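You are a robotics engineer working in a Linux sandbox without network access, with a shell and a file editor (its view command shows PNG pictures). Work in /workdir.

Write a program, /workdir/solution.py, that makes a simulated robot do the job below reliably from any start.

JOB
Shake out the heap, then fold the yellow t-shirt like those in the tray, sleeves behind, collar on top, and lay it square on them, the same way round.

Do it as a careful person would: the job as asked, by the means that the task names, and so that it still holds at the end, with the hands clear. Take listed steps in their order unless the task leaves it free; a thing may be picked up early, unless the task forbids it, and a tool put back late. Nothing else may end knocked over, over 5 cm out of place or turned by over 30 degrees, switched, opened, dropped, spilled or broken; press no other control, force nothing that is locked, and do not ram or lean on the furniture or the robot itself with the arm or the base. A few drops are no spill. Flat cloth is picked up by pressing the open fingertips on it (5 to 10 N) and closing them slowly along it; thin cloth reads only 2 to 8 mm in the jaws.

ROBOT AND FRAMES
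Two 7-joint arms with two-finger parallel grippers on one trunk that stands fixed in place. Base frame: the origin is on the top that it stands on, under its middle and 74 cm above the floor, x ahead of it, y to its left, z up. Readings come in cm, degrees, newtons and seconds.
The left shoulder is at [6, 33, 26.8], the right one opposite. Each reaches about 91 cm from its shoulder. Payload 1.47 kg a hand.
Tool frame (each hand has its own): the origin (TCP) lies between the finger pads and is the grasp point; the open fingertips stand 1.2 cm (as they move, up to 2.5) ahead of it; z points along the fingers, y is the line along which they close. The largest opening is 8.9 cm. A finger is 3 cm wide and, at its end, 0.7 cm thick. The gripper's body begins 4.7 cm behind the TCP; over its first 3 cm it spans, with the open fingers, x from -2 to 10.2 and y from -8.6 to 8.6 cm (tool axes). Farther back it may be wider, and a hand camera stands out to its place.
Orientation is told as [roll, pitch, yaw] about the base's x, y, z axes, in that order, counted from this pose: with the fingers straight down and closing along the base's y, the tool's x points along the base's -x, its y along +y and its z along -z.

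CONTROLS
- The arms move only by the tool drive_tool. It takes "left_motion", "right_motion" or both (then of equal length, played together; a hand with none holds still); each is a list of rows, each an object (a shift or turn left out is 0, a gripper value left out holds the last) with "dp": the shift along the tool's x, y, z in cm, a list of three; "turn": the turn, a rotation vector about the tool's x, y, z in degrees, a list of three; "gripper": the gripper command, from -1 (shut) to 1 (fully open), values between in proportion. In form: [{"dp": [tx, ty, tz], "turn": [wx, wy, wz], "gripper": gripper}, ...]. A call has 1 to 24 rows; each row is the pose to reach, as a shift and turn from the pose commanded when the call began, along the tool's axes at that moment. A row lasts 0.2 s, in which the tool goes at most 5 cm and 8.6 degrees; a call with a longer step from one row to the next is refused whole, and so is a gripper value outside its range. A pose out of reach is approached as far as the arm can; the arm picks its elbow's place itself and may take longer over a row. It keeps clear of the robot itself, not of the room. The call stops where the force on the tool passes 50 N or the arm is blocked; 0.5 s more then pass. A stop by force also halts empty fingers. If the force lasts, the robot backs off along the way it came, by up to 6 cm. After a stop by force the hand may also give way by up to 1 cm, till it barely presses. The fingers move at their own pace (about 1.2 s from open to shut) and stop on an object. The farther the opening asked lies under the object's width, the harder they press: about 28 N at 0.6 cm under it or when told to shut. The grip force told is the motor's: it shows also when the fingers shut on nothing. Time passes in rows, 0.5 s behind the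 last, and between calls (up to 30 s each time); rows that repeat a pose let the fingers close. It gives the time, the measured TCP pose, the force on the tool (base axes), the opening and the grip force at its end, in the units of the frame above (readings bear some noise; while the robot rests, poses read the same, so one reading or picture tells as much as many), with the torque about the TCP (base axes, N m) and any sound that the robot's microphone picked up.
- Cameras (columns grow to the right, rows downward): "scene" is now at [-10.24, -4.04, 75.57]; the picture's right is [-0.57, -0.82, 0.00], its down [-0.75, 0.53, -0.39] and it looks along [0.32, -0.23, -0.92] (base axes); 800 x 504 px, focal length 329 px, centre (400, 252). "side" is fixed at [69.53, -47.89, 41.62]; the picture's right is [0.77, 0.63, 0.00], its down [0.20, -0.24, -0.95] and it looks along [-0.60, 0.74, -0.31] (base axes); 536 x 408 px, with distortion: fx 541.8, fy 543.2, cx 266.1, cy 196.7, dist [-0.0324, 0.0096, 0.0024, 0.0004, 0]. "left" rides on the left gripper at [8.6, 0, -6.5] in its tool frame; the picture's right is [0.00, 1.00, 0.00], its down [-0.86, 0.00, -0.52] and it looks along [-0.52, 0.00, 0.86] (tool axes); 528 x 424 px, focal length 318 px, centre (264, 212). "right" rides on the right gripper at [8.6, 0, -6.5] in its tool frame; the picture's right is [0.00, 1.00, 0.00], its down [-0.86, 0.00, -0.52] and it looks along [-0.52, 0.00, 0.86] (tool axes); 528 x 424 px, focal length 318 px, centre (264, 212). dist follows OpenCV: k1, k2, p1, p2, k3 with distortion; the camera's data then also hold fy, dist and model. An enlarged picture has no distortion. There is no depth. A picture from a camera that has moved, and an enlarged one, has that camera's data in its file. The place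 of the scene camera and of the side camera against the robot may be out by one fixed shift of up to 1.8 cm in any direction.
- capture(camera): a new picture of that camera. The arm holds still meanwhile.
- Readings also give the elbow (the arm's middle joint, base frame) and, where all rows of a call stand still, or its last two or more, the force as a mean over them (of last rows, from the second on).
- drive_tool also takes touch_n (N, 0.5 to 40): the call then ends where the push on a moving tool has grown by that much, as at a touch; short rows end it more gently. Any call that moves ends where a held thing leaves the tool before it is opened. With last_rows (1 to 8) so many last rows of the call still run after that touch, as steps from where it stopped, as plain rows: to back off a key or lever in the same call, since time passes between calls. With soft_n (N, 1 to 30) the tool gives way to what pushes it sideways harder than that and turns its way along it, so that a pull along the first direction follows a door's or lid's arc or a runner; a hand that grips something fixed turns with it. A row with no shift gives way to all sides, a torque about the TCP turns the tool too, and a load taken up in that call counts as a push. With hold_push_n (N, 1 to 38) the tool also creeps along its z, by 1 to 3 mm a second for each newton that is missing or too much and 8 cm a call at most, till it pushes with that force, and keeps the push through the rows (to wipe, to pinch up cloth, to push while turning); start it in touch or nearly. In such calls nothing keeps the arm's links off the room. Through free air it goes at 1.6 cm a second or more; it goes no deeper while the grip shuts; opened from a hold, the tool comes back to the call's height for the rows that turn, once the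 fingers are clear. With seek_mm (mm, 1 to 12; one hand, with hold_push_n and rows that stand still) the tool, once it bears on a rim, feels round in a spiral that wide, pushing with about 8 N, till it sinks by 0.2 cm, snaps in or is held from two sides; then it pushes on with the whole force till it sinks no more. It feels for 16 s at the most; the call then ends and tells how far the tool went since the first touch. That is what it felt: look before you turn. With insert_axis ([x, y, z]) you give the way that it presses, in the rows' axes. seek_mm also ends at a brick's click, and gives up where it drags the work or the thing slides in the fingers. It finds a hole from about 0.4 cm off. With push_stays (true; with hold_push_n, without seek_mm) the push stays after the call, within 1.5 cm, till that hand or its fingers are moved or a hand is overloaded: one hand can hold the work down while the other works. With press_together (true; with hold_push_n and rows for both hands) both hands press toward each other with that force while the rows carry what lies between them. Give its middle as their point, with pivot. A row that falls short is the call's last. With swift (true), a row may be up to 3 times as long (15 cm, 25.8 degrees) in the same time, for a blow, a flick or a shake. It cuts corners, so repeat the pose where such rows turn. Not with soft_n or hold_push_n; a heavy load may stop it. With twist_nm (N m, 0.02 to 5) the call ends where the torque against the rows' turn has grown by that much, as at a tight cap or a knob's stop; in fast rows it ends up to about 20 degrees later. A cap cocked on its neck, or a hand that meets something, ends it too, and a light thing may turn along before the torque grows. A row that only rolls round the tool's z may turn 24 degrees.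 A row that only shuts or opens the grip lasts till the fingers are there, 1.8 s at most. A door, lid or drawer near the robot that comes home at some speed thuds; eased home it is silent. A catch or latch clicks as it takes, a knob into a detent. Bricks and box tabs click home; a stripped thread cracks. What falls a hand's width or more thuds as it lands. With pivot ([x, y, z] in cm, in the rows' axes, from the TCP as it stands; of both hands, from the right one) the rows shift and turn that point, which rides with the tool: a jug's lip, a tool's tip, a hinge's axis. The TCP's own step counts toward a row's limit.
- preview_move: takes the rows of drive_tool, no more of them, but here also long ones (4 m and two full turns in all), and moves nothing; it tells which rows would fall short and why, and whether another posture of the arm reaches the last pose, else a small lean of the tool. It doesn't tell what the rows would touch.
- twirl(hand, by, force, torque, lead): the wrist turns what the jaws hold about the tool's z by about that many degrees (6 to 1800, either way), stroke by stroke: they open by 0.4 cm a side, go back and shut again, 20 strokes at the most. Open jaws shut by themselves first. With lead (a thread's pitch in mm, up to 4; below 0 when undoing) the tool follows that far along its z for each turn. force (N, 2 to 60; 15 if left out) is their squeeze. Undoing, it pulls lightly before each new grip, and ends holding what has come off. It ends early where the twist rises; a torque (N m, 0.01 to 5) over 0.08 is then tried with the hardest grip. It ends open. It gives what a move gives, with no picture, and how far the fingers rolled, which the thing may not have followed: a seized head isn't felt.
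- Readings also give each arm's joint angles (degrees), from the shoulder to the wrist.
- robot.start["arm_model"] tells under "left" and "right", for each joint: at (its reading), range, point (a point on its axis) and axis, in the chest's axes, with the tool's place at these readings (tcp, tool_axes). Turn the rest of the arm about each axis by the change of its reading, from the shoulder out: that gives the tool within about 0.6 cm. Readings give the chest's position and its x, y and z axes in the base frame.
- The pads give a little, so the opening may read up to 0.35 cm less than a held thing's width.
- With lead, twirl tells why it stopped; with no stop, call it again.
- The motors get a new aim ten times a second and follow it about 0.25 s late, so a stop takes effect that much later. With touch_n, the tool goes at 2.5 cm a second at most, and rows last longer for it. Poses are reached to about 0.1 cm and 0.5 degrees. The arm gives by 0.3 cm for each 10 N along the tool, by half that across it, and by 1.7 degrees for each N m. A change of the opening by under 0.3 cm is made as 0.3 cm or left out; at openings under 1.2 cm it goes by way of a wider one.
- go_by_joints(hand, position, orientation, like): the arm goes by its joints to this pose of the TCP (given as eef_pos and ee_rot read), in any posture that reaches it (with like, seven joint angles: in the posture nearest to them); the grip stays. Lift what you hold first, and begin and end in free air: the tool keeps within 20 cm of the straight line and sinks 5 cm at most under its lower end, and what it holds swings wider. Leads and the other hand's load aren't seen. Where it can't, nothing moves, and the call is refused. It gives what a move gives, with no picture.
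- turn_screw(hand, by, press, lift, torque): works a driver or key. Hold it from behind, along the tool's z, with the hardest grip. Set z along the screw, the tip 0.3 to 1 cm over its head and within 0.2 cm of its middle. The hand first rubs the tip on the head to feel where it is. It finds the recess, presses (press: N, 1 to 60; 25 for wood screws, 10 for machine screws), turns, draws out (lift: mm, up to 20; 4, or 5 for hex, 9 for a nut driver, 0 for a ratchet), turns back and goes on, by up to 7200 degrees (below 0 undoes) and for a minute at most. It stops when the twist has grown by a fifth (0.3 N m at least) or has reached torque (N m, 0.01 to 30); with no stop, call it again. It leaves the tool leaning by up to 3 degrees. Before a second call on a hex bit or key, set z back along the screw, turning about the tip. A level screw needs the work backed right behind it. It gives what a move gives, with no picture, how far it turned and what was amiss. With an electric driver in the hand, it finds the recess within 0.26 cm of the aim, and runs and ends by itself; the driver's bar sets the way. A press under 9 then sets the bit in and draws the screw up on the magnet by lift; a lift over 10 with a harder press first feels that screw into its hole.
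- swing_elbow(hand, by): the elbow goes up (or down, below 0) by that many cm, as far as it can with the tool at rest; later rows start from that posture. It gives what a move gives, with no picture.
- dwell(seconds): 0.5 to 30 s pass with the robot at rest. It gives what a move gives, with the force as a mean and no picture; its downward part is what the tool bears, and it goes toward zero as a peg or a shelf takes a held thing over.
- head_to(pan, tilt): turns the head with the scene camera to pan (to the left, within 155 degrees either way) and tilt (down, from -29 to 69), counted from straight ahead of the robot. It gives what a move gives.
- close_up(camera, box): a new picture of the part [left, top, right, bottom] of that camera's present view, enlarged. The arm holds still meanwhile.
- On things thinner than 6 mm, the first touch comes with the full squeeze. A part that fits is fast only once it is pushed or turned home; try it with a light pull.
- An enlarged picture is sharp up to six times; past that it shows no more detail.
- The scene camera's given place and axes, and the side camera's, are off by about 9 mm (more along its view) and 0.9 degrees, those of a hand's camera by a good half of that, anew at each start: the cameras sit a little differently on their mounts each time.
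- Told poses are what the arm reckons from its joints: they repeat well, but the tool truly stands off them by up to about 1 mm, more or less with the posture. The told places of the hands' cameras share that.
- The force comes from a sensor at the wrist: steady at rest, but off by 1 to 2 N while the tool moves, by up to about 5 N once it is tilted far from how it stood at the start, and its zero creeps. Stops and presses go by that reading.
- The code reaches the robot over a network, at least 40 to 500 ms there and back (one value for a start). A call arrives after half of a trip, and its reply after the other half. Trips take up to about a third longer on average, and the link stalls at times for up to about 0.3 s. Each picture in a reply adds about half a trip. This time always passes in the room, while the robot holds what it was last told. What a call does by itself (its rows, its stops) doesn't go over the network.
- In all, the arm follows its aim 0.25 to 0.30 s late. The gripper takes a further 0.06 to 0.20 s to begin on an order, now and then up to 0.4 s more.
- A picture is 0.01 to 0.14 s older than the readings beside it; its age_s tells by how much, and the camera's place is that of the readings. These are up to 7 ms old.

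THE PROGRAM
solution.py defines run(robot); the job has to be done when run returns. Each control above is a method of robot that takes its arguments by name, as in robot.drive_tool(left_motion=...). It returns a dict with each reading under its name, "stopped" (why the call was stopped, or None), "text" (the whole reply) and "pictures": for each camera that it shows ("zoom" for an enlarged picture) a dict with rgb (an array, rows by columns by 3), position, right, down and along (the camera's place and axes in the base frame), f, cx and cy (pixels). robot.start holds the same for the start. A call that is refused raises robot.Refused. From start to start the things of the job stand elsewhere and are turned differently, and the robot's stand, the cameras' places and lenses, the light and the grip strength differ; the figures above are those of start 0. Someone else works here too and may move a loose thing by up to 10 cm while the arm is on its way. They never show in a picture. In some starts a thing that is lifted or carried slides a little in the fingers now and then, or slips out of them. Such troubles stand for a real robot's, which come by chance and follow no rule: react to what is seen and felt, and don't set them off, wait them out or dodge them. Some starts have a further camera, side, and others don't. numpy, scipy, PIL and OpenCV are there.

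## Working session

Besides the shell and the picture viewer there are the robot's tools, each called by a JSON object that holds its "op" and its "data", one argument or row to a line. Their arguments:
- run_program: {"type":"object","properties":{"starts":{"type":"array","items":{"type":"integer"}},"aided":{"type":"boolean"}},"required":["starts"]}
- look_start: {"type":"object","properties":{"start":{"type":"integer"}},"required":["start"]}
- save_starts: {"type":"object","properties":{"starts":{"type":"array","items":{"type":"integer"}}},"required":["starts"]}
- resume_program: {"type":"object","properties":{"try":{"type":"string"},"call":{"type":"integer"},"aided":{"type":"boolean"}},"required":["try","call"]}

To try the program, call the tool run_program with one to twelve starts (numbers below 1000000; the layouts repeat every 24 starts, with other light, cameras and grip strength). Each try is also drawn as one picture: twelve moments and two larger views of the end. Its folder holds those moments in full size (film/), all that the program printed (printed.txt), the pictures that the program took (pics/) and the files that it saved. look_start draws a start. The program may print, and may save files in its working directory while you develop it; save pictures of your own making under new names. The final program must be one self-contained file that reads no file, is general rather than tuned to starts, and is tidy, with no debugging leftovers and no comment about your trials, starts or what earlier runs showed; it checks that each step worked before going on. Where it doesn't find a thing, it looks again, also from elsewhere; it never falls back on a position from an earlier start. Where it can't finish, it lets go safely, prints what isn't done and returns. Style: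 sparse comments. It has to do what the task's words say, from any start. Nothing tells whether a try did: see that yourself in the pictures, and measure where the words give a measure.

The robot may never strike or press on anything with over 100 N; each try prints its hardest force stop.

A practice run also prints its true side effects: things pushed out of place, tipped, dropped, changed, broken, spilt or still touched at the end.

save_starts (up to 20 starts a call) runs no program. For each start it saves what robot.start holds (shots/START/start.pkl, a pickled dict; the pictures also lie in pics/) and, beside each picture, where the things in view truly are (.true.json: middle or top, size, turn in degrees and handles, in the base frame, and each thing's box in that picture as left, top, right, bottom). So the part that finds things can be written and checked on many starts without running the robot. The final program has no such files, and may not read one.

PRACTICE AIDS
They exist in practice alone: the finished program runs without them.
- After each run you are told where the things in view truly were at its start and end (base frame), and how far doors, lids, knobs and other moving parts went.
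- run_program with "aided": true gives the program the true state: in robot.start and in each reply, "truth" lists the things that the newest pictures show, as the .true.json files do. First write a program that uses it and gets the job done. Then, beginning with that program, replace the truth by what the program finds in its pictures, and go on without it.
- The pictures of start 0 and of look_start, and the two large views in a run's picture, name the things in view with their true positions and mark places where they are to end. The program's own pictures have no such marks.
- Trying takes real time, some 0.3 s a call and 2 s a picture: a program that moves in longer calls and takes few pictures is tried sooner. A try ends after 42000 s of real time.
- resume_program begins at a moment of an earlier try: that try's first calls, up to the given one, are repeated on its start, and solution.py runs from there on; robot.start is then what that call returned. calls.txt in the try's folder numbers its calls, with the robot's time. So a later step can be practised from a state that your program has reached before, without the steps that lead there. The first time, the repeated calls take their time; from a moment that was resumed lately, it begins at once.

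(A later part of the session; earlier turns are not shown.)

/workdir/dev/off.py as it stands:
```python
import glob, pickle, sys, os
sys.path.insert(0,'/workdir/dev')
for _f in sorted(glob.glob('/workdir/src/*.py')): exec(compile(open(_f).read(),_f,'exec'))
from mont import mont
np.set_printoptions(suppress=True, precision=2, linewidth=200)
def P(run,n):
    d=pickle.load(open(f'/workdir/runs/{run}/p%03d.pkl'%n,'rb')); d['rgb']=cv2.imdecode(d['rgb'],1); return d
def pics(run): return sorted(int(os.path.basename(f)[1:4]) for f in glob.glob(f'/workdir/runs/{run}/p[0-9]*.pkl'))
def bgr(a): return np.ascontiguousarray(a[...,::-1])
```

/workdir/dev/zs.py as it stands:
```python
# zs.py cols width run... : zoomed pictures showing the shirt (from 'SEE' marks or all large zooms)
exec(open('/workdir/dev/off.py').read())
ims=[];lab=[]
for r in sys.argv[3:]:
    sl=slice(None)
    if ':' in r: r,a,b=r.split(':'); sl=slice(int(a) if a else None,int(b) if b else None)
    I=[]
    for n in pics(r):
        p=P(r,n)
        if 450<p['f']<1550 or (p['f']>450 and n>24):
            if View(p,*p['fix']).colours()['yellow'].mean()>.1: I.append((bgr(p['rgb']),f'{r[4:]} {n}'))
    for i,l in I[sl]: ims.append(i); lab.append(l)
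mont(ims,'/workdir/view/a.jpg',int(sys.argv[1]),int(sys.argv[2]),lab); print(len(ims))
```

View /workdir/view/a.jpg

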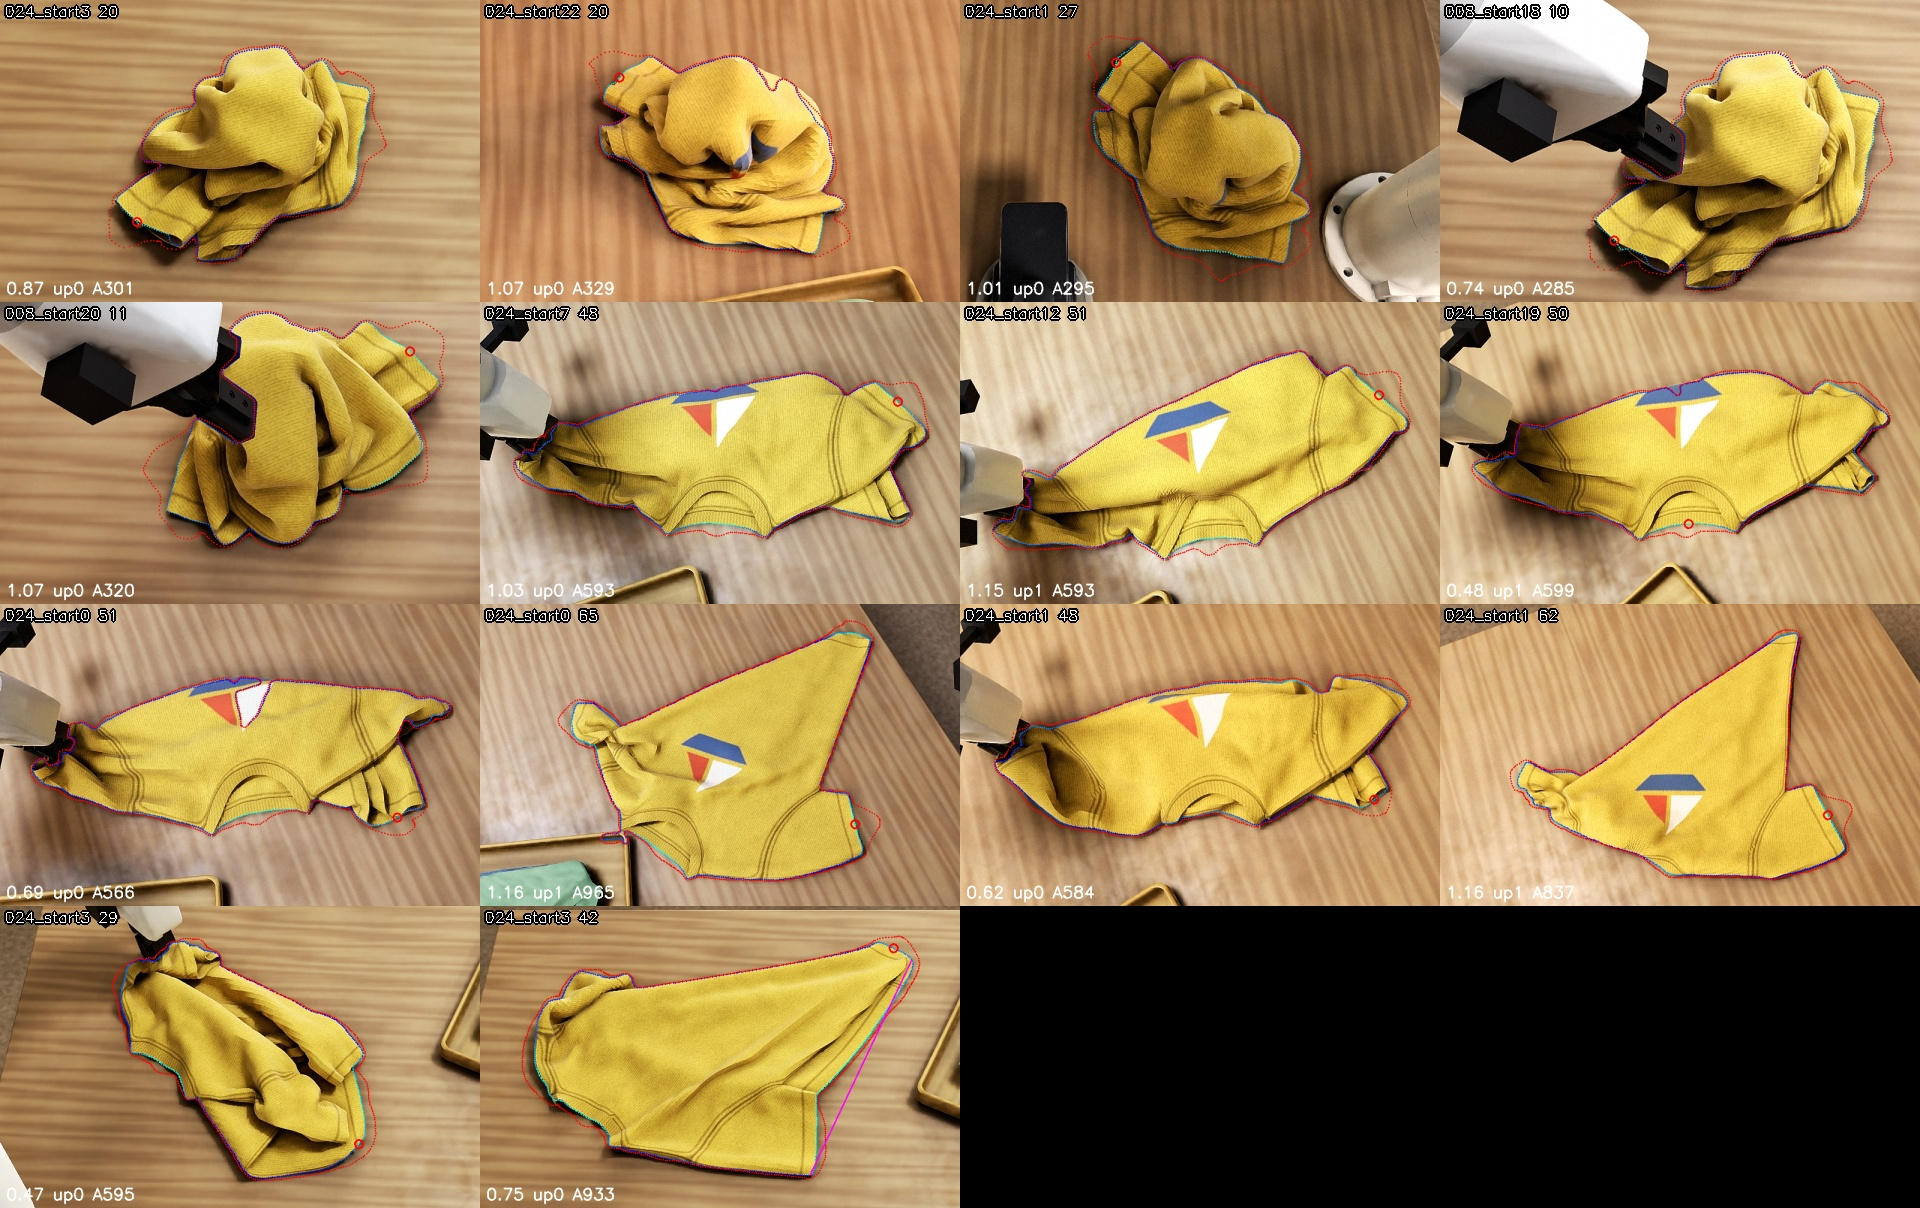

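```bash
cd /workdir && cat dev/e10.py; python3 dev/zs.py 5 400 022_start9 023_start9
```

```text
def experiment(robot):
    a,H,T,K=setup(robot,CAL9); o=see(a,H,T); F=Frame((35,30),-90); cut=[-30,30]
    F,d=fit_shirt(o,T,F,body(cut)); print('fit',F.origin,F.angle,d.mean(),d.max())
    S={'left':1,'right':-1}
    G={h:Grip(F.place((s*15.7,3.5)),s*F.u,1.8) for h,s in S.items()}
    _,st=K.take([Move(G,{h:fold_arc(G[h].point,F.place((s*5.6,3.5)),1.9) for h,s in S.items()})])
    K.carry(st[0]); K.release({h:-3*s*F.u for h,s in S.items()}); o=see(a,H,T)
    G={}
    for h,s in S.items():
        L=F.local(o.points); L=L[np.abs(L[:,1]-(28 if s>0 else 31))<.3]; c=L[np.argmax(L@(s,0))]; G[h]=Grip(F.place(c),s*F.u,1.8); print(c)
    _,st=K.take([Move(G,{h:[pose(F.place((s*19.3,30)),1.5,0)] for h,s in S.items()})])
    K.carry(st[0]); H.look(); H.zoom(lifted(o.points,0),4)
    for h,s in S.items():
        K.carry(K.ways({h:fold_arc(a.tip(h)[XY],F.place((s*1.2,30)),2.2)})); K.release({h:-3*s*F.u}); a.park(False,[h])
    o=see(a,H,T)
    a.call('dwell',seconds=.5)
9
```

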